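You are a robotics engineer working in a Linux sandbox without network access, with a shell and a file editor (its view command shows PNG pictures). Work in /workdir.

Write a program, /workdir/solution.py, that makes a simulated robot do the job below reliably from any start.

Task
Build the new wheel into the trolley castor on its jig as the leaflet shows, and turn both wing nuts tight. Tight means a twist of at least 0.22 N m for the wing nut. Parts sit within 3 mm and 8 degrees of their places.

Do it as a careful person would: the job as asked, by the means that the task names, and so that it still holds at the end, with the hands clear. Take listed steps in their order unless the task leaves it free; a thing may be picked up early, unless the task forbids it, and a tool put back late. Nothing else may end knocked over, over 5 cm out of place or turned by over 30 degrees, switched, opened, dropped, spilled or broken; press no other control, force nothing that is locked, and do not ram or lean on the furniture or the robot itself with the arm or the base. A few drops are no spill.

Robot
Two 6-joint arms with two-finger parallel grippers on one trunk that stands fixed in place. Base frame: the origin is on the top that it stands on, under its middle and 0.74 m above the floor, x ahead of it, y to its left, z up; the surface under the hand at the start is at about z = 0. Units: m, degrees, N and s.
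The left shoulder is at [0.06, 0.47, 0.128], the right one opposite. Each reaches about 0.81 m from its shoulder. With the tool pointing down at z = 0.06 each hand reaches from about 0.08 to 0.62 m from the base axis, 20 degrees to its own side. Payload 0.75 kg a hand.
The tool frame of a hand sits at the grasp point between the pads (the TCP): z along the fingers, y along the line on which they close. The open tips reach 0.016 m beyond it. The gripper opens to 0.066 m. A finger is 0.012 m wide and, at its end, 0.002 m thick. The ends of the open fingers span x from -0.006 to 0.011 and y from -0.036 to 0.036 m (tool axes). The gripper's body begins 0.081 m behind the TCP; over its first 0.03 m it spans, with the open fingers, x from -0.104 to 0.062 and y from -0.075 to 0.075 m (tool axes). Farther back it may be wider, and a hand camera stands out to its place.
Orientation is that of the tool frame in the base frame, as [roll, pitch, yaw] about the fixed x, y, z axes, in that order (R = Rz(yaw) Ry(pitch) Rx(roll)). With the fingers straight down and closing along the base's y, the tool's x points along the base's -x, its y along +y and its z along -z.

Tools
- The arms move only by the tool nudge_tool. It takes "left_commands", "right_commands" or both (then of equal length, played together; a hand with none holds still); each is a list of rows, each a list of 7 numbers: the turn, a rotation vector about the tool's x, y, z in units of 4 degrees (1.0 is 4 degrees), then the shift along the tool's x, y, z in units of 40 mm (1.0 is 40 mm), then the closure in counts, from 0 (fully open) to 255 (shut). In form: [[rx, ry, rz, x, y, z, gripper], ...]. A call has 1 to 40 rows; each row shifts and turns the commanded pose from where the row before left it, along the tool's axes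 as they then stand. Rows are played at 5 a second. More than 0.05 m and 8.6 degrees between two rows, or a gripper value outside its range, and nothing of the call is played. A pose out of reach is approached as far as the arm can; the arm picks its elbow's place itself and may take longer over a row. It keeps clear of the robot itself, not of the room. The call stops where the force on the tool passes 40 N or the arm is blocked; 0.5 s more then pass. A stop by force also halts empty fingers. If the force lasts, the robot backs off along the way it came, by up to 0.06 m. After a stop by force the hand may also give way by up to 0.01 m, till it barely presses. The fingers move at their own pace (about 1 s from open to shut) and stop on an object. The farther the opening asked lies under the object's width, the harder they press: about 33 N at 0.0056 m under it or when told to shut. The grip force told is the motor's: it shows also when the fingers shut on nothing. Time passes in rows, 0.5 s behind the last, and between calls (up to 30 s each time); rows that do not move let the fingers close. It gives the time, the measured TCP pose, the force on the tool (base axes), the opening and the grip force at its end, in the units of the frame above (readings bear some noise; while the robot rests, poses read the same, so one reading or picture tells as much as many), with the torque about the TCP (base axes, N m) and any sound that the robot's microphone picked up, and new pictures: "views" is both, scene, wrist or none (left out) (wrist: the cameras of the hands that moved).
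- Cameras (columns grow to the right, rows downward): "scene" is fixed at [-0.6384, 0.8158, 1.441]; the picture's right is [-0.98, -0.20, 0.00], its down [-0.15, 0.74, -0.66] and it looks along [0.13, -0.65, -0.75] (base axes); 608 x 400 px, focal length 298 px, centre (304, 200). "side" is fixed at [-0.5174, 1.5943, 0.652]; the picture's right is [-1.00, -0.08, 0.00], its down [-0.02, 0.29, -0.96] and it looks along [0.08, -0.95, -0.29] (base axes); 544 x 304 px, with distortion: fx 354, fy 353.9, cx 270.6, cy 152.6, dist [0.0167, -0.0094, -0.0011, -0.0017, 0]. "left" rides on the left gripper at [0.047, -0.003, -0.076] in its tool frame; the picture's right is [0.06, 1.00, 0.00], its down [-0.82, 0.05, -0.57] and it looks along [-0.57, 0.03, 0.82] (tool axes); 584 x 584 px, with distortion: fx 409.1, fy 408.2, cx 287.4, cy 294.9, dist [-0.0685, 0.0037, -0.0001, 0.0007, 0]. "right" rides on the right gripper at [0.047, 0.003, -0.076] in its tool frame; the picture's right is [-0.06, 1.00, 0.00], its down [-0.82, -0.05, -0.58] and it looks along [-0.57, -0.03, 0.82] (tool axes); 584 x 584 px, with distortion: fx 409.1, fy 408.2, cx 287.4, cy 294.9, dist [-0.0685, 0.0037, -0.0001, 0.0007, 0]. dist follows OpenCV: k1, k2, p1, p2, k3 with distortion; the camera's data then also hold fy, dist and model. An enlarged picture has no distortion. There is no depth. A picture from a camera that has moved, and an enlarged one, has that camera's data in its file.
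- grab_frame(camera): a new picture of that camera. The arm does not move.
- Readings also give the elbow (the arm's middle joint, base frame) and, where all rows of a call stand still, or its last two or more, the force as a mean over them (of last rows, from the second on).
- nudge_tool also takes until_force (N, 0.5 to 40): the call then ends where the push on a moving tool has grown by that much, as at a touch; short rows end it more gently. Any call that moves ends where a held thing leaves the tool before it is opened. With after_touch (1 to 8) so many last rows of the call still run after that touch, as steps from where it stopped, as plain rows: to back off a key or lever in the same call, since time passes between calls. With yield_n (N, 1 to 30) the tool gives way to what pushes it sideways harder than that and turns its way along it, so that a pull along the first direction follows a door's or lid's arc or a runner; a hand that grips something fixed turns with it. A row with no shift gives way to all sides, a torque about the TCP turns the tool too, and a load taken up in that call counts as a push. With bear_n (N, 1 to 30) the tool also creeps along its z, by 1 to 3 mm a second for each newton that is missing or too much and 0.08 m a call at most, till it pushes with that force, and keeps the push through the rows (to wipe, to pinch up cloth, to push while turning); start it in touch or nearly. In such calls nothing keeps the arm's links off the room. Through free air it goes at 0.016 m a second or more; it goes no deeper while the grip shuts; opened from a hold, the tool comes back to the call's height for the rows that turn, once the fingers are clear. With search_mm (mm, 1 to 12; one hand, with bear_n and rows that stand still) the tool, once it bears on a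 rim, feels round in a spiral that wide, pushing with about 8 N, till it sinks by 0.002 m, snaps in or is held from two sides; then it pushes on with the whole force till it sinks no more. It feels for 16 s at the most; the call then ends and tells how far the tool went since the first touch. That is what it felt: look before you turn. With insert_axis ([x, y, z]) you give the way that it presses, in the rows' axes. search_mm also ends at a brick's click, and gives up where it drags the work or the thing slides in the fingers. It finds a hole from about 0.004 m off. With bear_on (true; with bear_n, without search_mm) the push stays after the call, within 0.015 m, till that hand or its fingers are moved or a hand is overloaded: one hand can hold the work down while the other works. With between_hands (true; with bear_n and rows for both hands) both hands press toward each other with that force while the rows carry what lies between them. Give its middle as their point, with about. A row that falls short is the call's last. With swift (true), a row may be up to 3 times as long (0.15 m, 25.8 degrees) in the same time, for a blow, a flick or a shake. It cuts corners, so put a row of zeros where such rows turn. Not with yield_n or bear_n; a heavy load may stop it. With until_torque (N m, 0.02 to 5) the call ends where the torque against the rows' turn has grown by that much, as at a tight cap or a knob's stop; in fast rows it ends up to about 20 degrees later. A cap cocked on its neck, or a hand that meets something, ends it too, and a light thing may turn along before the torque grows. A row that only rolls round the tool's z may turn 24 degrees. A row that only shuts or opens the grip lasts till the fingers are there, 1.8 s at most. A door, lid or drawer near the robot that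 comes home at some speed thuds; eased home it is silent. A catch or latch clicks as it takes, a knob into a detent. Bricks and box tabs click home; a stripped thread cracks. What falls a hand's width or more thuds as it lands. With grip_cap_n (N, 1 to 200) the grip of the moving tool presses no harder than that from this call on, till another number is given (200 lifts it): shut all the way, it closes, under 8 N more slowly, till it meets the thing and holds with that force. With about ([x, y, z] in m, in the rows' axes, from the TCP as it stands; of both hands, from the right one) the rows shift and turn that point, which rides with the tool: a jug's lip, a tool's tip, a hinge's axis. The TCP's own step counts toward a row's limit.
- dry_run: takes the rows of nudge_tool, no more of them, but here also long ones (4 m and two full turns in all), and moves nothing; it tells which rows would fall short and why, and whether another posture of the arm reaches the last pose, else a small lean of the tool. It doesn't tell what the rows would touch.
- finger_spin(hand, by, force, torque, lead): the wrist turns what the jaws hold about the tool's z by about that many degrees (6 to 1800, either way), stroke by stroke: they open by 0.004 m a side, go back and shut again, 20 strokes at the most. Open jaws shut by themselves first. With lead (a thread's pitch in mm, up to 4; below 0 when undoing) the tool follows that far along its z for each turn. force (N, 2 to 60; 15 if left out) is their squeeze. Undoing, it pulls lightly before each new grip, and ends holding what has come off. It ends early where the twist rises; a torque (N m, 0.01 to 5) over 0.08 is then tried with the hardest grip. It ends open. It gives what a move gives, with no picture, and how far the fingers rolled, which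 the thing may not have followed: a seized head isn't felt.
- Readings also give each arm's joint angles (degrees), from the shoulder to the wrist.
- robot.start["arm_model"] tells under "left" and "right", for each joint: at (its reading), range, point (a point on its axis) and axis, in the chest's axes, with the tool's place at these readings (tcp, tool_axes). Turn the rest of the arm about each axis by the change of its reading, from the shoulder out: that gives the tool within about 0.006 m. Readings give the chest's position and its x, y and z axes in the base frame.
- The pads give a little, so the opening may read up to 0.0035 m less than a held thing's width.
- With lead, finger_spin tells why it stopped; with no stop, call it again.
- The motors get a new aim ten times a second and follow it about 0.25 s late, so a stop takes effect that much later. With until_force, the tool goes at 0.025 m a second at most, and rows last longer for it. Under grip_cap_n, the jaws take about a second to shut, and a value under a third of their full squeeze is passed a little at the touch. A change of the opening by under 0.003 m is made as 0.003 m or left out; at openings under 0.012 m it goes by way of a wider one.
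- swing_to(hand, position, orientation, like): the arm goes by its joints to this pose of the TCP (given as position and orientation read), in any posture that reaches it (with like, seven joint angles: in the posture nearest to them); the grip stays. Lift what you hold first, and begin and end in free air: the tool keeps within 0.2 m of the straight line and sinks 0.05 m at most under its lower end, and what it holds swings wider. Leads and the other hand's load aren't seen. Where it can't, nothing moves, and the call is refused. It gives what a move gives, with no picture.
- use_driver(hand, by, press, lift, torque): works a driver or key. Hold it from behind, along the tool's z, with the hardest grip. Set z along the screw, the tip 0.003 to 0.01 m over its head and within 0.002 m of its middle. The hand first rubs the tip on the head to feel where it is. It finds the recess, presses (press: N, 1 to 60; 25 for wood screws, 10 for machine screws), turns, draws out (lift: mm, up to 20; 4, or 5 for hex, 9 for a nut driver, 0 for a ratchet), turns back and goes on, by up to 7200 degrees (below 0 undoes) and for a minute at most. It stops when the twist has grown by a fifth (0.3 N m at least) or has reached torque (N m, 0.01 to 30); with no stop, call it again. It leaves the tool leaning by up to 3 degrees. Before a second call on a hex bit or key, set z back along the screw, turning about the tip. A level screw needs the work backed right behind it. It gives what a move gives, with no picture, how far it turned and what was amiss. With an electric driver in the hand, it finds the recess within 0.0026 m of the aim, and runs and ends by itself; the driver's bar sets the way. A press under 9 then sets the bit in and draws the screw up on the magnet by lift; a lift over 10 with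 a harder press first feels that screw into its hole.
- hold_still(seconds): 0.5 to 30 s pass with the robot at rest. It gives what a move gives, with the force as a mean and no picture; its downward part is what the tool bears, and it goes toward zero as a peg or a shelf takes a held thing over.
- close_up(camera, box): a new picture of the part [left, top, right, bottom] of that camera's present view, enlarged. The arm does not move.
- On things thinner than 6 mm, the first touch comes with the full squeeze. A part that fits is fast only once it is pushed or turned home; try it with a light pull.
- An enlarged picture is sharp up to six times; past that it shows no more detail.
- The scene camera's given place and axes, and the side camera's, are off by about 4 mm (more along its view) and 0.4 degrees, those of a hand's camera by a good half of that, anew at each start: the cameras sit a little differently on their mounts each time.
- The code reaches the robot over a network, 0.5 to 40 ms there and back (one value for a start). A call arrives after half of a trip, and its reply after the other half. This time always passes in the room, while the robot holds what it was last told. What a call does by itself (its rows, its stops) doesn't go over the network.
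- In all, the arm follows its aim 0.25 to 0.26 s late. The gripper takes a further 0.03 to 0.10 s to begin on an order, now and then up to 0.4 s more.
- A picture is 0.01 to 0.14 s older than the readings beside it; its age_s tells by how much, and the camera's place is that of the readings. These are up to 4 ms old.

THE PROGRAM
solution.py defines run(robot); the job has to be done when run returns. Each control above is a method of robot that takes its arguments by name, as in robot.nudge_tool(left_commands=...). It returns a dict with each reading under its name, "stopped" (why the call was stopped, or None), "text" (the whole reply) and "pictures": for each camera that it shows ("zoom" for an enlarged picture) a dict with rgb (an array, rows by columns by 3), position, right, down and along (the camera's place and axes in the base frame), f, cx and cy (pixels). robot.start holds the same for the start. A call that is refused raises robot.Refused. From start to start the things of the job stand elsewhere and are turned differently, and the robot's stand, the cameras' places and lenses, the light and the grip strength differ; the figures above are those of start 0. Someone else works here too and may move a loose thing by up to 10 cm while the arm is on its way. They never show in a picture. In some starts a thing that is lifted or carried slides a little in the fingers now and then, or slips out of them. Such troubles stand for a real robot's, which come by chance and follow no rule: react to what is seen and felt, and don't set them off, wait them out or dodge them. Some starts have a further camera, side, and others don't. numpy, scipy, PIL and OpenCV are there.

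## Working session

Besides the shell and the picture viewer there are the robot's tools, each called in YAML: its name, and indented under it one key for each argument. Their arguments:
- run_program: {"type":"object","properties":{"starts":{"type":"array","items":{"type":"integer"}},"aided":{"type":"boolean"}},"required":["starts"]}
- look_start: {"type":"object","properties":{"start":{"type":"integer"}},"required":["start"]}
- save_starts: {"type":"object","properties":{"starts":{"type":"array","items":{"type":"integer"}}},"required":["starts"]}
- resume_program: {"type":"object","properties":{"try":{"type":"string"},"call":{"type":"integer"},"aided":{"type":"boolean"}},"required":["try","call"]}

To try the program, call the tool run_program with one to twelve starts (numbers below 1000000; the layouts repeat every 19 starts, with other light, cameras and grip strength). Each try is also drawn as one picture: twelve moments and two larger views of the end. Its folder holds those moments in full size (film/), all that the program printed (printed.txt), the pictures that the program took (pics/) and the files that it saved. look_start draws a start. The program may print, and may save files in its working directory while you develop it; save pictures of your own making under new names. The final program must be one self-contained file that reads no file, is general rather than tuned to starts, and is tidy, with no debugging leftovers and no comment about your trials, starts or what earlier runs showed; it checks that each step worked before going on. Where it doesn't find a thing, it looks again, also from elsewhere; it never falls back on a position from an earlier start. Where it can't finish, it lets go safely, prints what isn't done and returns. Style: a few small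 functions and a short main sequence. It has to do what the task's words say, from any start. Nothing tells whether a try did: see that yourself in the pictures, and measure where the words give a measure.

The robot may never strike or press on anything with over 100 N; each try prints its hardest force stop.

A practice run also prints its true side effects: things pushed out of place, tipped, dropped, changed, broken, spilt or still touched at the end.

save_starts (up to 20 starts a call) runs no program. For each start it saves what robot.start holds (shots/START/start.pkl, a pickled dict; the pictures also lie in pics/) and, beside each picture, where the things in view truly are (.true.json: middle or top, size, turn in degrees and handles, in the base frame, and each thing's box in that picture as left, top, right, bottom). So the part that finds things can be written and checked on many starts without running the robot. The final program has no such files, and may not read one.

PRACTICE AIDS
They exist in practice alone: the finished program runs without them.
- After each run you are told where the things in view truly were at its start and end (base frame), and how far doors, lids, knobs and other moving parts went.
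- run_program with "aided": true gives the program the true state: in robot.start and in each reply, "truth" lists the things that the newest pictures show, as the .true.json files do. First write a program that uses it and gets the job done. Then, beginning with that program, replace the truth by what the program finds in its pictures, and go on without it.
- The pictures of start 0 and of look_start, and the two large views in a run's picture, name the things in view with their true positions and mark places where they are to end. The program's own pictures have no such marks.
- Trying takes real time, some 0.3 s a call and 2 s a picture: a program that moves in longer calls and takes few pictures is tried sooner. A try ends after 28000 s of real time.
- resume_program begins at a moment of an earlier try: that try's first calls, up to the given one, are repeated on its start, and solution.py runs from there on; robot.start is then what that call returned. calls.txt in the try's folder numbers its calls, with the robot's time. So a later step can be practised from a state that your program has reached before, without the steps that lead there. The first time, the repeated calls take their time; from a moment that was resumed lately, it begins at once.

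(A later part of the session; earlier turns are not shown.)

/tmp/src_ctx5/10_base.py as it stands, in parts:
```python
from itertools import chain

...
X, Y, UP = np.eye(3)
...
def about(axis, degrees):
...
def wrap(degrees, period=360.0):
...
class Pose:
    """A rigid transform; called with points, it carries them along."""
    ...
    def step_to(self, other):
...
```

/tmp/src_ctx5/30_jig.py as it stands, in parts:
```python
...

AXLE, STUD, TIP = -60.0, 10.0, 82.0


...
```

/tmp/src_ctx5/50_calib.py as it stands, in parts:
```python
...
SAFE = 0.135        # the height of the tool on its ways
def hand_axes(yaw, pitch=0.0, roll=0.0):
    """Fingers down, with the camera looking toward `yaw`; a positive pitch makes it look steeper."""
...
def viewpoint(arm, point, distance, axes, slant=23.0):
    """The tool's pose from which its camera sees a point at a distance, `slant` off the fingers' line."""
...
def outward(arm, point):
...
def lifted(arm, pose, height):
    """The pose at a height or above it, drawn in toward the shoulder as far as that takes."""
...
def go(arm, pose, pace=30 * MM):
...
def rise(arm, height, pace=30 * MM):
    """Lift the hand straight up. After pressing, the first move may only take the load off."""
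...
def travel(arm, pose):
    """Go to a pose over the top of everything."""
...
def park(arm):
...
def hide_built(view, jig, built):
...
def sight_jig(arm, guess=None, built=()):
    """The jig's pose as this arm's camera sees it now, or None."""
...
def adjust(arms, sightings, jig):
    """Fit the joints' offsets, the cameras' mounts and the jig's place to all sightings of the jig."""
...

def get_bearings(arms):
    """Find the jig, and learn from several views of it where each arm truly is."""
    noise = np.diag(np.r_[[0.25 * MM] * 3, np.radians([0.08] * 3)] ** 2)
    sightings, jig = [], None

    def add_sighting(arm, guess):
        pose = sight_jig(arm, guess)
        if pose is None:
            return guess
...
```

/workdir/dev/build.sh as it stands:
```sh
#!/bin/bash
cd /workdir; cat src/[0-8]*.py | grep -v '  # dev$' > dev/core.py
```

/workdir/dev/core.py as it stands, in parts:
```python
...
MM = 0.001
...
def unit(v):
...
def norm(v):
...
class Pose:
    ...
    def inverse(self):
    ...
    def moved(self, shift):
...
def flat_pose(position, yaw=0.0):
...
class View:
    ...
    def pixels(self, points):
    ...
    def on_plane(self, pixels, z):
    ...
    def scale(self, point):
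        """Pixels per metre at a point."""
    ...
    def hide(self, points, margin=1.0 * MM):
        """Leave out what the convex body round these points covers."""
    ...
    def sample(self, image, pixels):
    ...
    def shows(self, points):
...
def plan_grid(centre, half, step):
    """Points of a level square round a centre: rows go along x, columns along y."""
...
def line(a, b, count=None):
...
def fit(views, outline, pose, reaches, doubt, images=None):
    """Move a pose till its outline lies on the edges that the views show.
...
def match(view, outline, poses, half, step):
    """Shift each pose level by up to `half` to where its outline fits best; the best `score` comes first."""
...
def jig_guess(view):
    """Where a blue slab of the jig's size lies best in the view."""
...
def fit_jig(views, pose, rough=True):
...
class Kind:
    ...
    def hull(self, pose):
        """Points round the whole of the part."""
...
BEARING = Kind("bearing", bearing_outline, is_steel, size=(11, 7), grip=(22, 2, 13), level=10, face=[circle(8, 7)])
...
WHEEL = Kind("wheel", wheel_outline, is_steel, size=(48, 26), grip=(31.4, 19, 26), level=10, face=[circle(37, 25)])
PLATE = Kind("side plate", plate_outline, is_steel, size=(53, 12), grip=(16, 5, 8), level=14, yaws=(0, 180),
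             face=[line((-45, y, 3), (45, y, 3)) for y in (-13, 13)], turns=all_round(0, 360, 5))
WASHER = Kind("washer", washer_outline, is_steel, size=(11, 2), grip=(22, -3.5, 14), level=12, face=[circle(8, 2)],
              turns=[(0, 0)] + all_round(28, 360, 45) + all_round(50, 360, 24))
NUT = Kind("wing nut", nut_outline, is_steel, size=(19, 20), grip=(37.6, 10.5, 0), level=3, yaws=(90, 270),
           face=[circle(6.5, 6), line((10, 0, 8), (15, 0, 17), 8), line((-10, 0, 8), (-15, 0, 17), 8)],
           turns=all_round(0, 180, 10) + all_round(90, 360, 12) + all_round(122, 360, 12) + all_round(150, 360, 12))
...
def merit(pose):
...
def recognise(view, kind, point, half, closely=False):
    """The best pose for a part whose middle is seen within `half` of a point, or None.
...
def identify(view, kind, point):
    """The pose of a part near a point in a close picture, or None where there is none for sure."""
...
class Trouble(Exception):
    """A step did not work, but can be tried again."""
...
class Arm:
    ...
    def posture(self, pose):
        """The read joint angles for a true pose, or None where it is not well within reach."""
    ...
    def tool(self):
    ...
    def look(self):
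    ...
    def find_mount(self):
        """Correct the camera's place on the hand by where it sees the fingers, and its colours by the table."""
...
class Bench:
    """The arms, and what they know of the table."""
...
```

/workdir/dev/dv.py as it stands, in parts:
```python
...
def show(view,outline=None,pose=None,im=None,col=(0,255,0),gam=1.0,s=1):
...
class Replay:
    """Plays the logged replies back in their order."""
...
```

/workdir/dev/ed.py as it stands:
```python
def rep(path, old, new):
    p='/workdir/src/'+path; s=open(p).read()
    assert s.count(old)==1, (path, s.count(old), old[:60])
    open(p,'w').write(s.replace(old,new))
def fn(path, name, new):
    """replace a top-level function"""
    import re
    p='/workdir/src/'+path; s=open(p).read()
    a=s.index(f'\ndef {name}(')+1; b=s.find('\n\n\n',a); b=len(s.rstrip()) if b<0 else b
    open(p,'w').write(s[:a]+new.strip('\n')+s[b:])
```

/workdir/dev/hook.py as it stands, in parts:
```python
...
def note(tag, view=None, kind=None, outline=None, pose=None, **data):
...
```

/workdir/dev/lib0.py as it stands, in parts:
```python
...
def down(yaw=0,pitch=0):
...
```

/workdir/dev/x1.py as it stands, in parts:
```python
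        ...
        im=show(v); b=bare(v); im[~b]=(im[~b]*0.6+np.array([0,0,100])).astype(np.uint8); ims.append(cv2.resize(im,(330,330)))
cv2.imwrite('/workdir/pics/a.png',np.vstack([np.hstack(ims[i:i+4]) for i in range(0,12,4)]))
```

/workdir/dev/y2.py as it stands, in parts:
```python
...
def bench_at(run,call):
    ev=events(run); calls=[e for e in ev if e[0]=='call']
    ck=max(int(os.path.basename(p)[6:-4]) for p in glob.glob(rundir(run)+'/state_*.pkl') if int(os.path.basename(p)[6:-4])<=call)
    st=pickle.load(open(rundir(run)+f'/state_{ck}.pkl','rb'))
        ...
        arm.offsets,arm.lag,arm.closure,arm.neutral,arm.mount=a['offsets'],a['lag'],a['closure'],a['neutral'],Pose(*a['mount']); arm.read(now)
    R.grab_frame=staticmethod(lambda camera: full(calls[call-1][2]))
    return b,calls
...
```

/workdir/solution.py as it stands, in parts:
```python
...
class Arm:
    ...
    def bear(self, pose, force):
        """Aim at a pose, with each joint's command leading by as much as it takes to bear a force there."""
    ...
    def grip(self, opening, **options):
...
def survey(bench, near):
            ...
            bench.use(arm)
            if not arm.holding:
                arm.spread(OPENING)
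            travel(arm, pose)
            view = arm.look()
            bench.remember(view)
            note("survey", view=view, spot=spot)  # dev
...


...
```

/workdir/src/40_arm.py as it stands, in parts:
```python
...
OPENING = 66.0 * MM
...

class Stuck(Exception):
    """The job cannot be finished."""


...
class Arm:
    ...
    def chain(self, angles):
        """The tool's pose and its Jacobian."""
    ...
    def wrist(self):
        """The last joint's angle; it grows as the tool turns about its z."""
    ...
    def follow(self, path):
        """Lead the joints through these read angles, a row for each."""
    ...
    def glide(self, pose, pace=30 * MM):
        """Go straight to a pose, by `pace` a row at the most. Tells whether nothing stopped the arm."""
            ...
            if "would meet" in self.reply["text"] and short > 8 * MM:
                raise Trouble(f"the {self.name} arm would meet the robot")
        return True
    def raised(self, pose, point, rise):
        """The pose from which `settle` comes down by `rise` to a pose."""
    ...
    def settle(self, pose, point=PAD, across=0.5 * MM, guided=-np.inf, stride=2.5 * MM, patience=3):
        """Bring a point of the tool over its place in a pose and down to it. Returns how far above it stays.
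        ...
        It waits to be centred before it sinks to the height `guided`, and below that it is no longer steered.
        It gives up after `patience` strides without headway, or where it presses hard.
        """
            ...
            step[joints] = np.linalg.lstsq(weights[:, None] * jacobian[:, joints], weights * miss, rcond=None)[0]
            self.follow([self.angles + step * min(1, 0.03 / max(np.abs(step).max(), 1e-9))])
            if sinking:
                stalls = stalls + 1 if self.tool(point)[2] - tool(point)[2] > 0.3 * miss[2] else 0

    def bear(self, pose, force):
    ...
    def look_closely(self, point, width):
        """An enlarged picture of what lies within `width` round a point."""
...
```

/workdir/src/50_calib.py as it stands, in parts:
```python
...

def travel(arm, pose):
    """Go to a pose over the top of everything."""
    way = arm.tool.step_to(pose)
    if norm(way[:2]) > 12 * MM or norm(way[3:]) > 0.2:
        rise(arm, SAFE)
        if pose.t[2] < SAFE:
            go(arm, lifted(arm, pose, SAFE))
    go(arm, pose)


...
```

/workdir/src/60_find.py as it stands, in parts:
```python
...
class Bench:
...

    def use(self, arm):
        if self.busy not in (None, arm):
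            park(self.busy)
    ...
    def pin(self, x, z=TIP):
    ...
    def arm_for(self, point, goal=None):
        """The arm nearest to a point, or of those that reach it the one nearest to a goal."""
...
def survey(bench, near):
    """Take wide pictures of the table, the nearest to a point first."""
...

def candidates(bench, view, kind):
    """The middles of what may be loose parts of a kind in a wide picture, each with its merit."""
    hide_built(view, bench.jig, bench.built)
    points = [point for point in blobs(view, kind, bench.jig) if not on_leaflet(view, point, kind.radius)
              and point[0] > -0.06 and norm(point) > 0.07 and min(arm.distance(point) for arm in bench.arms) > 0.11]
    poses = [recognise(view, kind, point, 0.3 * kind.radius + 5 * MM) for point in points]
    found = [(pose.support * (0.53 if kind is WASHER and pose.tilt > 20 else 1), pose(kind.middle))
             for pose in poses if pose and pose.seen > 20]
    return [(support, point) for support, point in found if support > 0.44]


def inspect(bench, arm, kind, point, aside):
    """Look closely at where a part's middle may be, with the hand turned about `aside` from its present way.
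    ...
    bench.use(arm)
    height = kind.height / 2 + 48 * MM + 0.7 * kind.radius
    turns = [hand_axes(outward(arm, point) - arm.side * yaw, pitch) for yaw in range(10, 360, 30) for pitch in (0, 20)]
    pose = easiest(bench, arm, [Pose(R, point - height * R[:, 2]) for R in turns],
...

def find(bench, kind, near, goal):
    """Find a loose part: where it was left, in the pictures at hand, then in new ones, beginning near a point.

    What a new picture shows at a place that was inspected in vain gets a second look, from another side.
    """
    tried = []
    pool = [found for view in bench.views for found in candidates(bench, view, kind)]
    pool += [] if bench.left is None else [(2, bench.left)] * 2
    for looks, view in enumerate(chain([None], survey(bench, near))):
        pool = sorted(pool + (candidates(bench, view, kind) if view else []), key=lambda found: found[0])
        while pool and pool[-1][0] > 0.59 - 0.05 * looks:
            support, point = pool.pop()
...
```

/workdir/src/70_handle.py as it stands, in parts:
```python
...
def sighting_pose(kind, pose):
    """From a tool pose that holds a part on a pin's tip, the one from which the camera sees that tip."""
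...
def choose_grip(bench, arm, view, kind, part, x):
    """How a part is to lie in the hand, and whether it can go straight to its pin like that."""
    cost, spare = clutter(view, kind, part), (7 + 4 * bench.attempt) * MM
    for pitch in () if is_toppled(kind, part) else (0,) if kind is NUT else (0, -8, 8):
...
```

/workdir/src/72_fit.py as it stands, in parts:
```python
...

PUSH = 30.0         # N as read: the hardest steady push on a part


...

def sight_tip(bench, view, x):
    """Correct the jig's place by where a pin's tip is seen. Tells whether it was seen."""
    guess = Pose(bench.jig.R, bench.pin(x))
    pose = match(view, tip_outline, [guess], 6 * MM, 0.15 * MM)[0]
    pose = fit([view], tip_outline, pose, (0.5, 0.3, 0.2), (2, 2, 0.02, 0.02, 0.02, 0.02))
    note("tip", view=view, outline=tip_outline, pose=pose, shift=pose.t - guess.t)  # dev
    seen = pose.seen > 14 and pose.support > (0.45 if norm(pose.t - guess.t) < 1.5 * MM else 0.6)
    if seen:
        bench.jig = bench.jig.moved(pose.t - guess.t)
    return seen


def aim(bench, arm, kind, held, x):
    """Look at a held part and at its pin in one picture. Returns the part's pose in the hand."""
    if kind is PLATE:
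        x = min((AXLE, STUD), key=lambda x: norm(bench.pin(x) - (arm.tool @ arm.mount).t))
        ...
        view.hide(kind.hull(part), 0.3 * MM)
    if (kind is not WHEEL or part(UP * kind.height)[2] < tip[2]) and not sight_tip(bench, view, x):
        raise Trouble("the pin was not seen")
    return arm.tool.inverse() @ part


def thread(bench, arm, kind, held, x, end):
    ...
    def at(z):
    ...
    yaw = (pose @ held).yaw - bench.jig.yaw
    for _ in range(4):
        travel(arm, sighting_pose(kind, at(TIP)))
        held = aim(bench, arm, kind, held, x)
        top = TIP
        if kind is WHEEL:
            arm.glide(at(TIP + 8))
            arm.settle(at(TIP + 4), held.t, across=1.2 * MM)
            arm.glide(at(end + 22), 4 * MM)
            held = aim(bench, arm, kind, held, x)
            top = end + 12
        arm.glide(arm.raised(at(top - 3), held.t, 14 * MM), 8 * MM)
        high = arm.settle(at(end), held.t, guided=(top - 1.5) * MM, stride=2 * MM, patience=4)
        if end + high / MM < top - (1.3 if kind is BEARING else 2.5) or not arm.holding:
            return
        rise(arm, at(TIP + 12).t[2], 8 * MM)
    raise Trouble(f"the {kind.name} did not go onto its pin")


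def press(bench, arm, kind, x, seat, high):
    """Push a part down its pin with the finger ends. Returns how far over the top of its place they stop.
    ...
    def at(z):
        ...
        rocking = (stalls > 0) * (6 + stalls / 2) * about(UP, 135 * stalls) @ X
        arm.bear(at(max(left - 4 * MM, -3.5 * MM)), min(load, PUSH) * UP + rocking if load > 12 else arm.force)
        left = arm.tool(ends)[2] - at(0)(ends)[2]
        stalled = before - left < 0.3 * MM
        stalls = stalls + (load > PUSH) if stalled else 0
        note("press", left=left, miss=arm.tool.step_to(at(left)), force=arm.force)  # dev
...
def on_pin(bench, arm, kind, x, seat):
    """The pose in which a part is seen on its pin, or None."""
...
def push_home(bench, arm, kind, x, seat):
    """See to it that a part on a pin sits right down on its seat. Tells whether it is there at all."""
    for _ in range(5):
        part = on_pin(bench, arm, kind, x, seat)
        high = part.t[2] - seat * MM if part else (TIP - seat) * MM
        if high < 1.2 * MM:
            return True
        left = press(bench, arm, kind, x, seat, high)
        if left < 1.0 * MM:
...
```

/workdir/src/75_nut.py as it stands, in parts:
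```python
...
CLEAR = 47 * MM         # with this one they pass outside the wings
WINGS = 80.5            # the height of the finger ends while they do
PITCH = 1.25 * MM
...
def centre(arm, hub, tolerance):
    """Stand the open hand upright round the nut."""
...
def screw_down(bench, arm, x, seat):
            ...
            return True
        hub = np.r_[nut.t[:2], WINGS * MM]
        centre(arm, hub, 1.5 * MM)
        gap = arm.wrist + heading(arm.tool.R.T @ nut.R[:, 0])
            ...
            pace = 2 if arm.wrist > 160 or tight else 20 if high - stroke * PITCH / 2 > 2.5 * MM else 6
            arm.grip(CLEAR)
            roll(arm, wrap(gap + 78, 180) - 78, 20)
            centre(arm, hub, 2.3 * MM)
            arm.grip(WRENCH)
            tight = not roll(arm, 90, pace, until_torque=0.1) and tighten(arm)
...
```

```bash
cd /workdir/dev && python3 tx.py 30:57 873 878 | cut -c1-420; cat resume.sh; cat mk.sh; cat rp.py; ls ../exp | tail -5; python3 - <<'EOF'
from y2 import *
ims=[]
for run,lo,hi in (('30:58',60,70),('30:64',500,600)):
    b,calls=bench_at(run,lo)
    for n in range(lo,hi):
        e=calls[n-1]
        if e[1][0]=='grab_frame':
            b,_=bench_at(run,n); arm=[a for a in b.arms if a.name==e[1][1]['camera']][0]; v=arm.look()
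            if norm((v.on_plane([290,330],0.03)-b.jig.t)[:2])<0.12 and v.shows(b.jig([[0.07,0,0.05]]))[0]:
                for z in (24,64):
                    g=b.jig(plan_grid(np.array([0,0,z*MM]),0.125,0.4*MM))[:,150:-150].transpose(1,0,2)
                    im=np.ascontiguousarray(v.sample(v.rgb,v.pixels(g))[...,::-1].clip(0,255).astype(np.uint8))
                    for x in range(-120,121,20): cv2.line(im,(int(312+x/0.4),0),(int(312+x/0.4),8),(0,255,255)); cv2.putText(im,str(x),(int(300+x/0.4),22),0,0.4,(0,255,255))
                    ims.append(im)
                print(run,n,b.jig.inverse()(v.camera.t).round(3)); break
cv2.imwrite('/workdir/pics/a.png',np.vstack([np.hstack(ims[i:i+2]) for i in range(0,len(ims),2)]))
EOF
```

```text
873 nudge_tool {'left_commands': 3, 'views': 'none'}
    None [-0.0593, 0.0919, 0.0724] [-179.5, -1.6, -88.9] [108.1, 12.7, 0.0, 104.1, -1.2, 61.7, -160.3]
    ["left joints allow a turn about the tool's z of: [10.0, -160.0]"]
874 close_up {'camera': 'left', 'box': [171, 79, 393, 301]}
875 nudge_tool {'left_commands': 3, 'views': 'none'}
    None [-0.0578, 0.0939, 0.1314] [-179.2, -1.4, -88.7] [108.0, 8.3, 0.0, 98.2, -1.3, 72.4, -160.4]
    ["left joints allow a turn about the tool's z of: [10.0, -100.0]"]
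876 nudge_tool {'left_commands': 40, 'views': 'none'}
    None [-0.0082, 0.0838, 0.1344] [179.4, -1.5, -39.1] [100.5, 7.8, 0.0, 98.3, -1.1, 72.7, -118.3]
    ["left hand out of reach, approached as far as the arm can: row 15 (row 15: the arm would meet the robot's body; short by 0.004 m and 4.0 degrees)", "left joints allow a turn about the tool's z of: [50.0, 0.0]"]
877 nudge_tool {'left_commands': 27, 'views': 'none'}
    None [-0.0082, 0.0838, 0.1344] [179.4, -1.5, -39.1] [100.5, 7.8, 0.0, 98.3, -1.1, 72.7, -118.3]
    ["left hand out of reach, approached as far as the arm can: row 1 (row 1: the arm would meet the robot's body; short by 0.003 m and 3.0 degrees)", "left joints allow a turn about the tool's z of: [50.0, 0.0]"]
878 nudge_tool {'left_commands': 27, 'views': 'none'}
    None [-0.0082, 0.0838, 0.1344] [179.4, -1.5, -39.1] [100.5, 7.8, 0.0, 98.3, -1.1, 72.7, -118.3]
    ["left hand out of reach, approached as far as the arm can: row 1 (row 1: the arm would meet the robot's body; short by 0.002 m and 3.0 degrees)", "left joints allow a turn about the tool's z of: [50.0, 0.0]"]
#!/bin/bash
# resume.sh RUNDIR CALL [last step] : solution.py goes on from that checkpoint
cd /workdir; dev/build.sh; cat src/[0-8]*.py dev/hook.py > solution.py
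cat >> solution.py <<EOF


def run(robot):
    robot = Logged(robot)
    bench, extra = restore(robot, '/workdir/runs/$1/state_$2.pkl')
    try:
        for step in LEAFLET[len(bench.built):${3:-11}]:
            note("=====", kind=step[0]); checkpoint(bench, step=len(bench.built))
            build_in(bench, *step); bench.built.append((step[0], Pose(t=(step[1] * MM, 0, step[2] * MM))))
        checkpoint(bench, step=len(bench.built))
    except Exception:
        _tb.print_exc(file=__import__('sys').stdout)
    withdraw(bench, step[0])
EOF
python3 -m py_compile solution.py
#!/bin/bash
# mk.sh experiment.py : solution.py = sources + harness + experiment
cd /workdir; dev/build.sh; cat src/[0-8]*.py dev/hook.py $1 > solution.py; python3 -m py_compile solution.py
"""Replay a run with its own solution.py and keep the inputs of the perception steps: cases(run)."""
from dv import *
import core, types
def pack(view): return dict(rgb=cv2.imencode('.png',np.clip(view.rgb,0,255).round().astype(np.uint8))[1],free=cv2.imencode('.png',view.free)[1],cam=(view.camera.R,view.camera.t),focal=view.focal,centre=view.centre,
    neutral=(float(np.mean(np.log(view.rgb[...,0]+6)-np.log(view.rgb[...,2]+6)-view.warmth)),float(np.mean(np.log(view.rgb[...,1]+6)-(np.log(view.rgb[...,0]+6)+np.log(view.rgb[...,2]+6))/2-view.green))))
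def unpack(d):
    rgb=cv2.imdecode(d['rgb'],1); blur=cv2.GaussianBlur
    cv2.GaussianBlur=lambda im,*a:im
    try: v=View(dict(rgb=rgb,f=d['focal'][0],fy=d['focal'][1],cx=d['centre'][0],cy=d['centre'][1]),Pose(*d['cam']),d['neutral'])
    finally: cv2.GaussianBlur=blur
    v.free=cv2.imdecode(d['free'],0); return v
KINDS={k.name:k for k in (GUARD,BEARING,SPACER,WHEEL,PLATE,WASHER,NUT)}
def cases(run):
    path=rundir(run)+'/cases.pkl'
    if os.path.exists(path): return pickle.load(open(path,'rb'))
    m=types.ModuleType('sol'); exec(open(rundir(run)+'/solution.py').read(),m.__dict__); out=[]
    m.note=lambda *a,**k:None; m.checkpoint=lambda *a,**k:None
    fu,rc=m.follow_up,m.recognise
    def follow_up(view,kind,pose,*a,**k):
        out.append(dict(tag='follow',view=pack(view),kind=kind.name,pose=(pose.R,pose.t),run=run)); return fu(view,kind,pose,*a,**k)
    def recognise(view,kind,point,half):
        if view.focal[0]>450: out.append(dict(tag='inspect',view=pack(view),kind=kind.name,point=point,run=run))
        return rc(view,kind,point,half)
    m.follow_up,m.recognise=follow_up,recognise
    import io,contextlib
    with contextlib.redirect_stdout(io.StringIO()):
        try: m.run(Replay(run))
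        except EOFError as e: pass
    pickle.dump(out,open(path,'wb')); return out
if __name__=='__main__':
    for r in sys.argv[1:]: print(r,[(c['tag'],c['kind'][:5]) for c in cases(r)])
e5.py
e6.py
e7.py
e8.py
e9.py
30:58 66 [0.081 0.066 0.235]
30:64 508 [-0.036 -0.094  0.239]
```

View /workdir/pics/a.png

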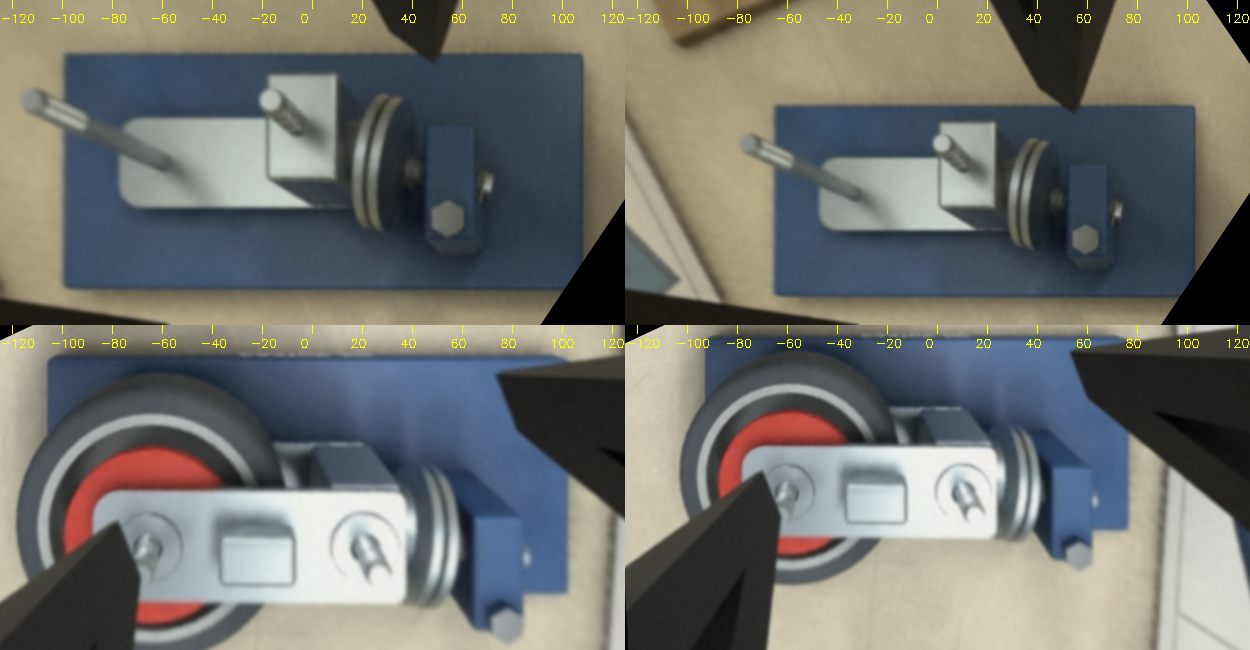

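```bash
cd /workdir && cp -r src /tmp/src_030 && cat > /tmp/t2.py <<'EOF'
import sys; sys.path.insert(0,'/workdir/dev')
from ed import rep,fn
# 1 calibration
fn('50_calib.py','get_bearings','''
def search_poses(arm):
    """Tool poses from which the jig may be seen."""
    spots = [np.array([x, arm.side * y, 0.02]) for x, y in ((0.24, 0.03), (0.24, 0.14), (0.24, -0.06))]
    poses = [viewpoint(arm, spot, 0.30, hand_axes(outward(arm, spot)), 27) for spot in spots]
    return [pose for pose in poses if arm.posture(pose) is not None]


def gauging_poses(arm, jig):
    """Tool poses that show the jig with the joints at angles as unlike as may be."""
    spot = jig([0, 0, 0.02])
    inward = unit((arm.shoulder - spot) * [1, 1, 0])
    for yaw, pitch, roll in ((0, 0, 0), (-60, 5, 0), (0, 0, 15), (60, 5, 0), (130, 5, 0), (0, 0, -15), (0, -10, 0)):
        pose = viewpoint(arm, spot, 0.235, hand_axes(outward(arm, spot) - arm.side * yaw, pitch, roll))
        options = [pose.moved(inward * step) for step in (0, 0.03, 0.06, 0.09)]
        yield from [pose for pose in options if arm.posture(pose) is not None][:1]


def get_bearings(arms):
    """Find the jig, and learn from several views of it where each arm truly is."""
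    noise = np.diag(np.r_[[0.25 * MM] * 3, np.radians([0.08] * 3)] ** 2)
    sightings, jig = [], None

    def add_sighting(arm, standpoint):
        travel(arm, standpoint)
        pose = sight_jig(arm, jig)
        if pose is None:
            return jig
        spread = np.linalg.inv(pose.information + np.eye(6)) + noise
        weight = np.linalg.cholesky(np.linalg.inv(spread)).T
        sightings.append((arm, arm.angles, (arm.tool @ arm.mount).inverse() @ pose, weight))
        return adjust(arms, sightings, jig or pose)

    for arm in arms:
        park(arm)
        if not arm.find_mount():
            travel(arm, arm.tool.moved([0.08, 0, 0]))
            arm.find_mount()
        arm.first_mount = arm.mount
    for arm in arms * 2:
        if sum(sighting[0] is arm for sighting in sightings) < 2:
            for standpoint in search_poses(arm):
                jig = jig or add_sighting(arm, standpoint)
            for standpoint in gauging_poses(arm, jig) if jig else ():
                jig = add_sighting(arm, standpoint)
            park(arm)
    if jig is None:
        raise Trouble("the jig was not found")
    note("bearings", seen=[s[0].name[0] for s in sightings])  # dev
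    return jig
''')
rep('50_calib.py',"    spots = [np.array([x, arm.side * y, 0.02]) for x, y in ((0.24, 0.03), (0.24, 0.14), (0.24, -0.06))]","    spots = [np.array([0.24, arm.side * y, 0.02]) for y in (0.03, 0.14, -0.06)]")
EOF
python3 /tmp/t2.py; dev/build.sh; cd dev; python3 - <<'EOF'
from rp import *
ims=[]
for run,calls_ in (('30:58',(6,10)),('30:67',(6,10)),('30:62',(6,))):
    r=Replay(run); b=Bench(r)
    for arm in b.arms: park(arm); arm.find_mount()
    arm=b.arms[0]
    for pose in search_poses(arm):
        travel(arm,pose); v=arm.look()
        if r.i in calls_:
            g=jig_guess(v); ps=[fit_jig([v],flat_pose(g.t,g.yaw+d)) for d in (0,180)]
            print(run,r.i,g.t.round(3),g.yaw,[(p.t.round(3),round(p.yaw),round(p.support,2),p.seen) for p in ps])
            ims.append(cv2.resize(show(v,jig_outline,max(ps,key=lambda p:p.support)),(450,450)))
        if r.i>=max(calls_): break
cv2.imwrite('/workdir/pics/a.png',np.vstack([np.hstack(ims[:3]),np.hstack(ims[3:]+ims[:1])]))
EOF
```

```text
30:58 6 [ 0.262 -0.029  0.   ] 24.000000000000004 [(array([ 0.259, -0.031, -0.003]), 24, 0.55, 150), (array([ 0.26 , -0.032, -0.004]), -156, 0.55, 148)]
30:58 10 [ 0.266 -0.032  0.   ] 24.000000000000004 [(array([ 0.264, -0.033, -0.001]), 25, 0.57, 156), (array([ 0.264, -0.033, -0.001]), -155, 0.69, 173)]
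30:67 6 [ 0.23  -0.076  0.   ] 12.0 [(array([ 0.235, -0.077, -0.002]), 7, 0.47, 117), (array([ 0.233, -0.076, -0.001]), -172, 0.5, 122)]
30:67 10 [ 0.226 -0.075  0.   ] 8.0 [(array([ 0.23 , -0.077, -0.002]), 7, 0.59, 157), (array([ 0.23 , -0.077, -0.003]), -173, 0.58, 155)]
30:62 6 [0.218 0.032 0.   ] 48.00000000000001 [(array([0.215, 0.033, 0.005]), 46, 0.62, 160), (array([0.215, 0.033, 0.004]), -134, 0.61, 161)]
```

View /workdir/pics/a.png

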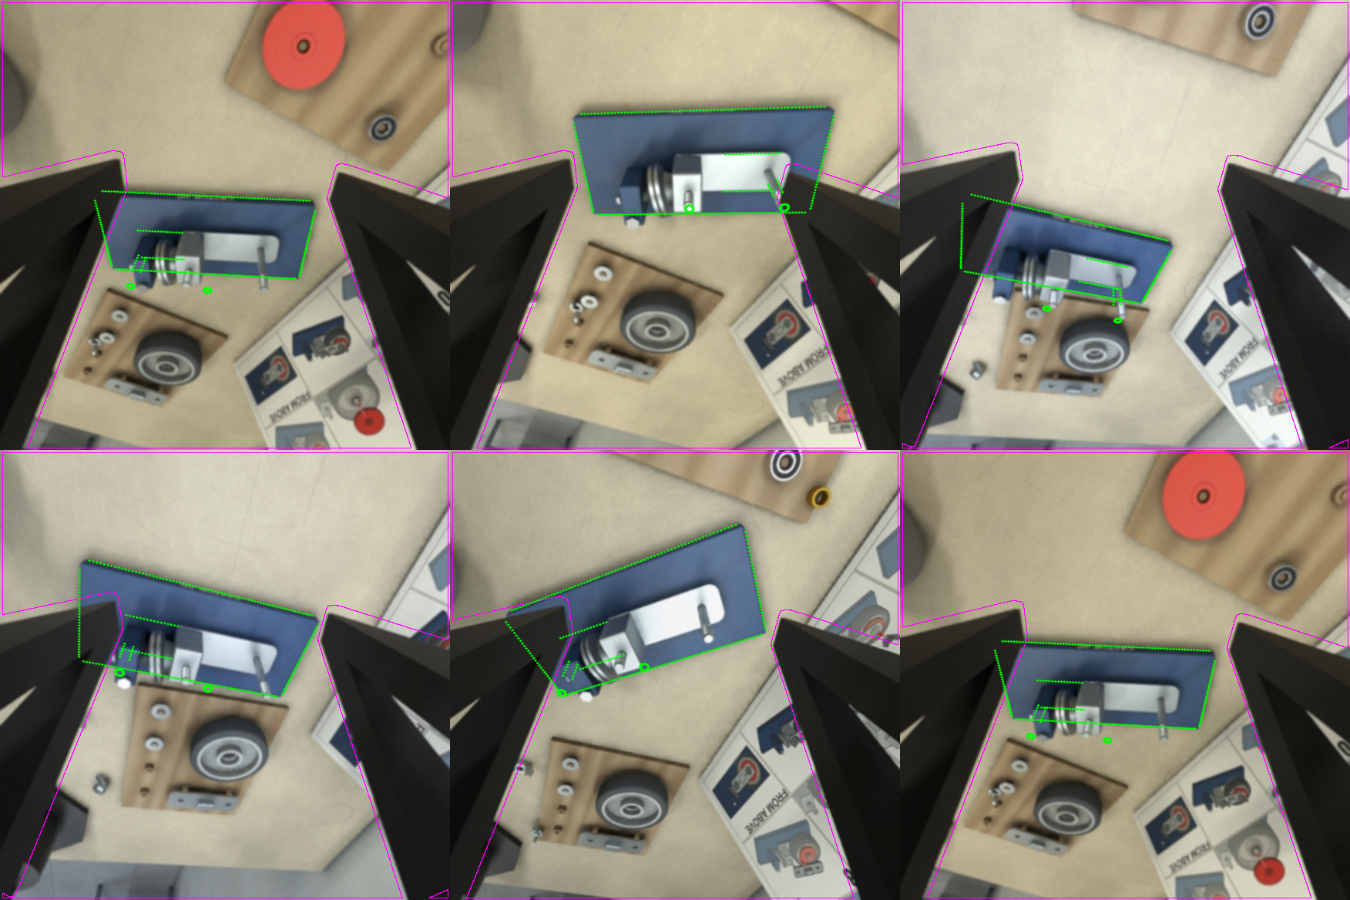

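```bash
cd /workdir && cat > /tmp/t3.py <<'EOF'
import sys; sys.path.insert(0,'/workdir/dev')
from ed import rep,fn
fn('50_calib.py','search_poses','''
def glimpse_jig(arm, y):
    """About where the jig stands, by a look at the table's middle; or None."""
    spot = np.array([0.24, arm.side * y, 0.02])
    travel(arm, lifted(arm, viewpoint(arm, spot, 0.30, hand_axes(outward(arm, spot)), 27), SAFE))
    return jig_guess(arm.look())
''')
rep('50_calib.py','''    for arm in arms * 2:
        if sum(sighting[0] is arm for sighting in sightings) < 2:
            for standpoint in search_poses(arm):
                jig = jig or add_sighting(arm, standpoint)
            for standpoint in gauging_poses(arm, jig) if jig else ():
                jig = add_sighting(arm, standpoint)
            park(arm)
''','''    for y, arm in product((0.0, 0.14), arms):
        if sum(sighting[0] is arm for sighting in sightings) < 2:
            place = jig or glimpse_jig(arm, y)
            for standpoint in gauging_poses(arm, place) if place else ():
                jig = add_sighting(arm, standpoint)
            park(arm)
''')
rep('10_base.py','from itertools import chain','from itertools import chain, product')

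# 7 escape
rep('50_calib.py','''def travel(arm, pose):
    """Go to a pose over the top of everything."""
    way = arm.tool.step_to(pose)
    if norm(way[:2]) > 12 * MM or norm(way[3:]) > 0.2:
        rise(arm, SAFE)
        if pose.t[2] < SAFE:
            go(arm, lifted(arm, pose, SAFE))
    go(arm, pose)
''','''def stand_off(arm):
    """Take the hand away from trunk and shoulder without turning the wrist."""
    place = np.array([0.2, arm.side * 0.2, max(arm.tool.t[2], SAFE)])
    go(arm, Pose(about(UP, outward(arm, place) - outward(arm, arm.tool.t)) @ arm.tool.R, place))


def travel(arm, pose):
    """Go to a pose over the top of everything, and round the robot where that is in the way."""
    way = arm.tool.step_to(pose)
    if norm(way[:2]) > 12 * MM or norm(way[3:]) > 0.2:
        rise(arm, SAFE)
        try:
            go(arm, lifted(arm, pose, SAFE))
        except InTheWay:
            stand_off(arm)
            go(arm, lifted(arm, pose, SAFE))
        if pose.t[2] >= SAFE:
            return
    go(arm, pose)
''')
rep('40_arm.py','''class Stuck(Exception):''','''class InTheWay(Trouble):
    """The robot's own body bars a move."""


class Stuck(Exception):''')
rep('40_arm.py','raise Trouble(f"the {self.name} arm would meet the robot")','raise InTheWay(f"the {self.name} arm would meet the robot")')
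rep('40_arm.py','''            self.follow([self.angles + step * min(1, 0.03 / max(np.abs(step).max(), 1e-9))])
''','''            self.follow([self.angles + step * min(1, 0.03 / max(np.abs(step).max(), 1e-9))])
            if self.reply["stopped"]:
                return self.tool(point)[2] - pose(point)[2]
''')
rep('40_arm.py','It gives up after `patience` strides without headway, or where it presses hard.','It gives up after `patience` strides without headway, where it presses hard, or where it is stopped.')

# 4 relief and strays
rep('30_jig.py','''AXLE, STUD, TIP = -60.0, 10.0, 82.0
''','''AXLE, STUD, TIP = -60.0, 10.0, 82.0     # the two pins' places along the jig, and their height (mm)

# Blocks that cover the jig with its fork, and the side plate once it is on: from, to, half width and top (mm).
JIG_BLOCKS = [(-110, 110, 50, 12), (-78, 22, 18, 24), (0, 22, 18, 62), (22, 64, 25, 66),
              (AXLE - 4, AXLE + 4, 4, TIP), (STUD - 4, STUD + 4, 4, TIP)]
PLATE_BLOCKS = [(-78, 23, 18, 65.5), (-36, -14, 8, 74)]
''')
rep('60_find.py','''    def use(self, arm):
''','''    def relief(self, points):
        """How high the jig and what is built on it stand at these points."""
        x, y, _ = self.jig.inverse()(np.reshape(points, (-1, 3))).T / MM
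        blocks = JIG_BLOCKS + PLATE_BLOCKS * any(kind is PLATE for kind, _ in self.built)
        tops = [top * MM * ((x > start) & (x < end) & (np.abs(y) < half)) for start, end, half, top in blocks]
        tops += [(pose.t[2] + kind.height) * (np.hypot(x * MM - pose.t[0], y * MM) < kind.radius)
                 for kind, pose in self.built if kind is not PLATE]
        return np.max(tops, 0)

    def is_pinned(self, kind, point):
        """Whether a part with its middle at a point sits on a pin."""
        return kind is not PLATE and any(norm((point - self.pin(x))[:2]) < 8 * MM for x in (AXLE, STUD))

    def use(self, arm):
''')
rep('60_find.py','''def inspect(bench, arm, kind, point, aside):''','''def strays(bench, kind, x):
    """The same for parts that may have fallen onto the jig, round a place along it."""
    middle = bench.pin(x, 40)
    arm = bench.arm_for(middle)
    bench.use(arm)
    arm.spread(OPENING)
    axes = hand_axes(outward(arm, middle) + wrap(50 * bench.attempt - 50, 130), 18)
    travel(arm, lifted(arm, viewpoint(arm, middle, 0.22, axes, 20), SAFE))
    view = arm.look_closely(middle, 0.17)
    hide_built(view, bench.jig, [part for part in bench.built if part[0] is kind and kind in (WASHER, NUT)])
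    sample("strays", view, kind, middle=middle)  # dev
    poses = []
    for spot in plan_grid(middle, 0.064, 0.032).reshape(-1, 3):
        tops = bench.relief(plan_grid(spot, 0.016, 0.004))
        for low, high in ((5, 27), (27, 52), (52, 70)):
            level = tops[(tops > low * MM) & (tops < high * MM)]
            if len(level):
                poses.append(recognise(view, kind, np.r_[spot[:2], np.median(level) + kind.height / 2], 18 * MM))
    found = [(promise(kind, pose), pose(kind.middle)) for pose in poses if pose]
    note("strays", view=view, best=[(round(s, 2), (p * 1e3).round().tolist()) for s, p in sorted(found, key=lambda f: -f[0])[:5]])  # dev
    return [(support, point) for support, point in found if support > 0.44 and not bench.is_pinned(kind, point)]


def inspect(bench, arm, kind, point, aside):''')
rep('60_find.py','''def candidates(bench, view, kind):''','''def promise(kind, pose):
    """How much a fit from afar promises. The outline of a leaning washer fits much else."""
    return pose.support * (pose.seen > 20) * (0.53 if kind is WASHER and pose.tilt > 20 else 1)


def candidates(bench, view, kind):''')
rep('60_find.py','each with its merit."""','each with its promise."""')
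rep('60_find.py','''    found = [(pose.support * (0.53 if kind is WASHER and pose.tilt > 20 else 1), pose(kind.middle))
             for pose in poses if pose and pose.seen > 20]
''','''    found = [(promise(kind, pose), pose(kind.middle)) for pose in poses if pose]
''')
rep('60_find.py','''    height = kind.height / 2 + 48 * MM + 0.7 * kind.radius
''','''    highest = bench.relief(plan_grid(point, 0.056, 0.004)).max()
    height = max(kind.height / 2 + 48 * MM + 0.7 * kind.radius, highest + 32 * MM - point[2])
''')
rep('60_find.py','''    hide_built(view, bench.jig, bench.built)
    sample("inspect", view, kind, point=point)  # dev
    part = identify(view, kind, point)
    note("inspect", view=view, kind=kind, pose=part)  # dev
    return part and (arm, view, part)
''','''    hide_twin(bench, view, kind)
    sample("inspect", view, kind, point=point)  # dev
    part = identify(view, kind, point)
    note("inspect", view=view, kind=kind, pose=part)  # dev
    return (arm, view, part) if part and not bench.is_pinned(kind, part(kind.middle)) else None
''')
rep('60_find.py','''    hide_built(view, bench.jig, [part for part in bench.built if part[0] is kind and kind in (WASHER, NUT)])
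''','''    hide_twin(bench, view, kind)
''')
rep('60_find.py','''def strays(bench, kind, x):''','''def hide_twin(bench, view, kind):
    """Leave out the part that was built in last, if it is of the same kind."""
    hide_built(view, bench.jig, [part for part in bench.built[-1:] if part[0] is kind])


def strays(bench, kind, x):''')
rep('60_find.py','"""The same for parts that may have fallen onto the jig, round a place along it."""','"""Candidates for a part that fell onto the jig, round a place along it."""')
rep('60_find.py','''def find(bench, kind, near, goal):
    """Find a loose part: where it was left, in the pictures at hand, then in new ones, beginning near a point.

    What a new picture shows at a place that was inspected in vain gets a second look, from another side.
    """
    tried = []
    pool = [found for view in bench.views for found in candidates(bench, view, kind)]
    pool += [] if bench.left is None else [(2, bench.left)] * 2
    for looks, view in enumerate(chain([None], survey(bench, near))):
        pool = sorted(pool + (candidates(bench, view, kind) if view else []), key=lambda found: found[0])
''','''def leads(bench, kind, near):
    """Lists of candidates: where the part was left and from the pictures at hand, then from each new picture."""
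    left = [] if bench.left is None else [(2, bench.left)] * 2
    yield left + [found for view in bench.views for found in candidates(bench, view, kind)]
    for looks, view in enumerate(survey(bench, near)):
        found = candidates(bench, view, kind)
        if bench.attempt and looks == (0 if norm(near - bench.jig.t) < 0.14 else 4):
            found += strays(bench, kind, AXLE) + strays(bench, kind, 50)
        yield found


def find(bench, kind, near, goal):
    """Find a loose part, beginning near a point.

    What a new picture shows at a place that was inspected in vain gets a second look, from another side.
    """
    tried, pool = [], []
    for looks, more in enumerate(leads(bench, kind, near)):
        pool = sorted(pool + more, key=lambda found: found[0])
''')
fn('70_handle.py','clutter','''
def clutter(bench, view, kind, part):
    """A cost of tool poses: for the jig in the fingers' way, and for edges in the picture where they come down."""
    def cost(pose):
        points = pose(fingers)
        depth = (bench.relief(points) - np.maximum(points[:, 2], part(kind.middle)[2])).max()
        in_the_way = np.inf if depth > 12 * MM else max(depth / MM - 2, 0)
        return in_the_way + 12 * float(view.sample(edges, view.pixels(pose(room))[:, None]).mean())

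    def both(points):
        return np.array([(x, side * (kind.width / MM / 2 + y), 15.7 - z) for x, y, z in points for side in (-1, 1)]) * MM

    view.hide(kind.hull(part), 1.5 * MM)
    tone = cv2.GaussianBlur(view.tone, (0, 0), 0.5 * MM * view.scale(part.t))
    slope = np.linalg.norm(np.dstack(np.gradient(tone, axis=(0, 1))), axis=2) * MM * view.scale(part.t)
    edges = (np.clip(slope / 0.05 - 0.4, 0, 1) * view.free).astype(np.float32)
    room = both(product(range(-5, 12, 2), range(1, 12), (0, 8)))
    fingers = both((x, y, z) for z in range(0, 50, 8) for y in (1 + z / 10, 4 + z / 4, 7 + z / 2.3)
                   for x in np.linspace(-2 - z / 2.7, 8.5 + z / 5, 4))
    return cost
''')
rep('70_handle.py','clutter(view, kind, part), (7','clutter(bench, view, kind, part), (7')

# 2, 3 tip sighting and slips
fn('72_fit.py','sight_tip','''
def sight_tip(bench, view, x):
    """Correct the jig's place by where a pin's tip is seen. Tells whether it was seen."""
    def worth(pose):
        return pose.support * (pose.seen > 14) - 0.15 * (norm(pose.t - guess.t) > 2.2 * MM)

    guess = Pose(bench.jig.R, bench.pin(x))
    starts = [match(view, tip_outline, [guess], half * MM, 0.15 * MM)[0] for half in (1.5, 4, 11)]
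    doubt = (2, 2, 0.02, 0.02, 0.02, 0.02)
    pose = max((fit([view], tip_outline, start, (0.5, 0.3, 0.2), doubt) for start in starts), key=worth)
    note("tip", view=view, outline=tip_outline, pose=pose, shift=pose.t - guess.t)  # dev
    if worth(pose) > 0.45:
        bench.jig = bench.jig.moved(pose.t - guess.t)
    return worth(pose) > 0.45
''')
rep('72_fit.py','''Returns the part's pose in the hand."""
    if kind is PLATE:''','''Returns its pose in the hand, and whether the pin shows."""
    if kind is PLATE:''')
rep('72_fit.py','''    if (kind is not WHEEL or part(UP * kind.height)[2] < tip[2]) and not sight_tip(bench, view, x):
        raise Trouble("the pin was not seen")
    return arm.tool.inverse() @ part
''','''    covered = kind is WHEEL and part(UP * kind.height)[2] > tip[2]
    return arm.tool.inverse() @ part, covered or sight_tip(bench, view, x)
''')
rep('72_fit.py','''    for _ in range(4):
        travel(arm, sighting_pose(kind, at(TIP)))
        held = aim(bench, arm, kind, held, x)
        top = TIP
        if kind is WHEEL:
            arm.glide(at(TIP + 8))
            arm.settle(at(TIP + 4), held.t, across=1.2 * MM)
            arm.glide(at(end + 22), 4 * MM)
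            held = aim(bench, arm, kind, held, x)
            top = end + 12
        arm.glide(arm.raised(at(top - 3), held.t, 14 * MM), 8 * MM)
        high = arm.settle(at(end), held.t, guided=(top - 1.5) * MM, stride=2 * MM, patience=4)
        if end + high / MM < top - (1.3 if kind is BEARING else 2.5) or not arm.holding:
            return
        rise(arm, at(TIP + 12).t[2], 8 * MM)
''','''    aside = 0 * X
    for tries in range(5):
        travel(arm, sighting_pose(kind, at(TIP)).moved(aside))
        held, seen = aim(bench, arm, kind, held, x)
        if not seen:
            aside = 7 * MM * about(UP, outward(arm, arm.tool.t) + 180 + wrap(110 * tries + 70, 180)) @ X
            continue
        top = TIP
        if kind is WHEEL:
            go(arm, at(TIP + 8))
            arm.settle(at(TIP + 4), held.t, across=1.2 * MM)
            arm.glide(at(end + 22), 4 * MM)
            held, top = aim(bench, arm, kind, held, x)[0], end + 12
        go(arm, arm.raised(at(top - 3), held.t, 14 * MM), 8 * MM)
        high = arm.settle(at(end), held.t, guided=(top - 1.5) * MM, stride=2 * MM, patience=4)
        if arm.reply["stopped"] and not arm.holding or end + high / MM < top - (1.3 if kind is BEARING else 2.5):
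            return
        rise(arm, at(TIP + 12).t[2], 8 * MM)
''')
EOF
python3 /tmp/t3.py && cd dev && python3 y4.py 30:66 right 400 406 washer; python3 y4.py 30:63 right 405 408 plate;  python3 y4.py 30:57 right 456 459 washer; python3 tx.py 30:66 402 402
```

```text
400 1 [231.9, 73.3, 78.1] lean0 w-4 o21 F [1, 1, 2] -0.02 washer[228, 70, 86] rel49 t1  
402 3 [227.7, 54.6, 85.6] lean2 w-5 o0 F [-2, -7, -2] -0.01 washer[240, 81, 60] rel-49 t160  STOP
403 1 [228.0, 56.5, 81.8] lean2 w-4 o0 F [-1, -4, 8] 0.02 washer[240, 81, 60] rel-49 t160  
404 1 [227.9, 56.5, 81.9] lean2 w-4 o0 F [-2, -7, 6] 0.02 washer[240, 81, 60] rel-49 t160  
405 1 [227.9, 56.4, 81.9] lean2 w-4 o0 F [0, -2, 9] 0.01 washer[240, 81, 60] rel-49 t160  
406 1 [227.9, 56.4, 81.9] lean2 w-4 o0 F [1, 1, 14] -0.01 washer[240, 81, 60] rel-49 t160  
406 3 [324.2, -268.6, 119.1] lean0 w-147 o0 F [2, 1, 1] -0.01 plate[334, -262, 26] rel1 t0  STOP
407 33 [313.4, -281.0, 193.2] lean12 w-1 o66 F [-3, -3, -2] 0.03 plate[334, -262, 26] rel-33 t0  
456 6 [48.1, -199.7, 118.5] lean1 w34 o20 F [0, 1, -3] -0.01 washer[42, -199, 120] rel-36 t0  
457 28 [303.5, 31.4, 111.0] lean2 w-58 o0 F [4, 8, 3] 0.02 washer[298, 21, 72] rel-47 t36  STOP
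458 1 [301.7, 27.5, 117.7] lean2 w-58 o0 F [7, 12, 2] -0.01 washer[298, 21, 72] rel-47 t36  
459 28 [215.7, -398.8, 174.9] lean10 w20 o0 F [4, 2, 1] -0.06 washer[230, -145, 17] rel-89 t0  
402 nudge_tool {'right_commands': 3, 'views': 'none'}
    stopped in row 3 (right hand): the held thing left the tool; the commanded pose is now the measured one [0.2237, 0.0572, 0.1015] [-178.2, 2.1, -101.9] [73.4, 41.9, 0.0, 50.2, -1.6, 85.7, -4.7]
    ["right joints allow a turn about the tool's z of: [180.0, -170.0]", 'stopped in row 3 (right hand): the held thing left the tool; the commanded pose is now the measured one']
```

```bash
cd /workdir && cat > /tmp/t4.py <<'EOF'
import sys; sys.path.insert(0,'/workdir/dev')
from ed import rep,fn
rep('72_fit.py','''        if arm.reply["stopped"] and not arm.holding or end + high / MM < top - (1.3 if kind is BEARING else 2.5):
            return
''','''        if not arm.holding:
            raise Trouble(f"the {kind.name} left the hand")
        if end + high / MM < top - (1.3 if kind is BEARING else 2.5):
            return
''')
rep('72_fit.py','''PUSH = 30.0         # N as read: the hardest steady push on a part
''','''FIRM, LIGHT = 30.0, 7.0     # N as read: the push on a part that fits snugly, and on one that only caught on an edge
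''')
rep('72_fit.py','def press(bench, arm, kind, x, seat, high):','def press(bench, arm, kind, x, seat, high, push):')
rep('72_fit.py','''        arm.bear(at(max(left - 4 * MM, -3.5 * MM)), min(load, PUSH) * UP + rocking if load > 12 else arm.force)
''','''        force = min(load, push) * UP + rocking if load > 12 or stalls else arm.force
        arm.bear(at(max(left - (4 if push > LIGHT else 2.5) * MM, -3.5 * MM)), force)
''')
rep('72_fit.py','stalls = stalls + (load > PUSH) if stalled else 0','stalls = stalls + (load > push) if stalled else 0')
rep('72_fit.py','''    for _ in range(5):
        part = on_pin(bench, arm, kind, x, seat)
''','''    for push in [FIRM] * 5 if kind is BEARING else [LIGHT, LIGHT, FIRM, LIGHT, FIRM]:
        part = on_pin(bench, arm, kind, x, seat)
''')
rep('72_fit.py','left = press(bench, arm, kind, x, seat, high)','left = press(bench, arm, kind, x, seat, high, push)')
# nuts
rep('75_nut.py','''        hub = np.r_[nut.t[:2], WINGS * MM]
''','''        hub = np.r_[nut.t[:2], WINGS * MM + np.clip(high - 2 * PITCH, 0, 4 * MM)]
''')
rep('75_nut.py','''            arm.grip(CLEAR)
            roll(arm, wrap(gap + 78, 180) - 78, 20)
            centre(arm, hub, 2.3 * MM)
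''','''            wind_back(arm, hub, wrap(gap + 78, 180) - 78 - 90 * 0)
''')
EOF
grep -n "gap" src/75_nut.py; grep -n "gap" /tmp/src_030/75_nut.py runs/029_start34/solution.py; git -C /workdir status 2>&1 | head -1
```

```text
61:        gap = arm.wrist + heading(arm.tool.R.T @ nut.R[:, 0])
65:            roll(arm, wrap(gap + 78, 180) - 78, 20)
69:            gap = arm.wrist - 42
/tmp/src_030/75_nut.py:61:        gap = arm.wrist + heading(arm.tool.R.T @ nut.R[:, 0])
/tmp/src_030/75_nut.py:65:            roll(arm, wrap(gap + 78, 180) - 78, 20)
/tmp/src_030/75_nut.py:69:            gap = arm.wrist - 42
runs/029_start34/solution.py:1086:    ring = point + np.vstack([circle(radius / MM + gap, 0, count=24)[:, :3] for gap in (8, 16, 24)]) * MM
runs/029_start34/solution.py:1534:        gap = arm.wrist + heading(arm.tool.R.T @ nut.R[:, 0])
runs/029_start34/solution.py:1538:            roll(arm, wrap(gap + 78, 180) - 78, 20)
runs/029_start34/solution.py:1542:            gap = arm.wrist - 42
bash: line 262: git: command not found
```

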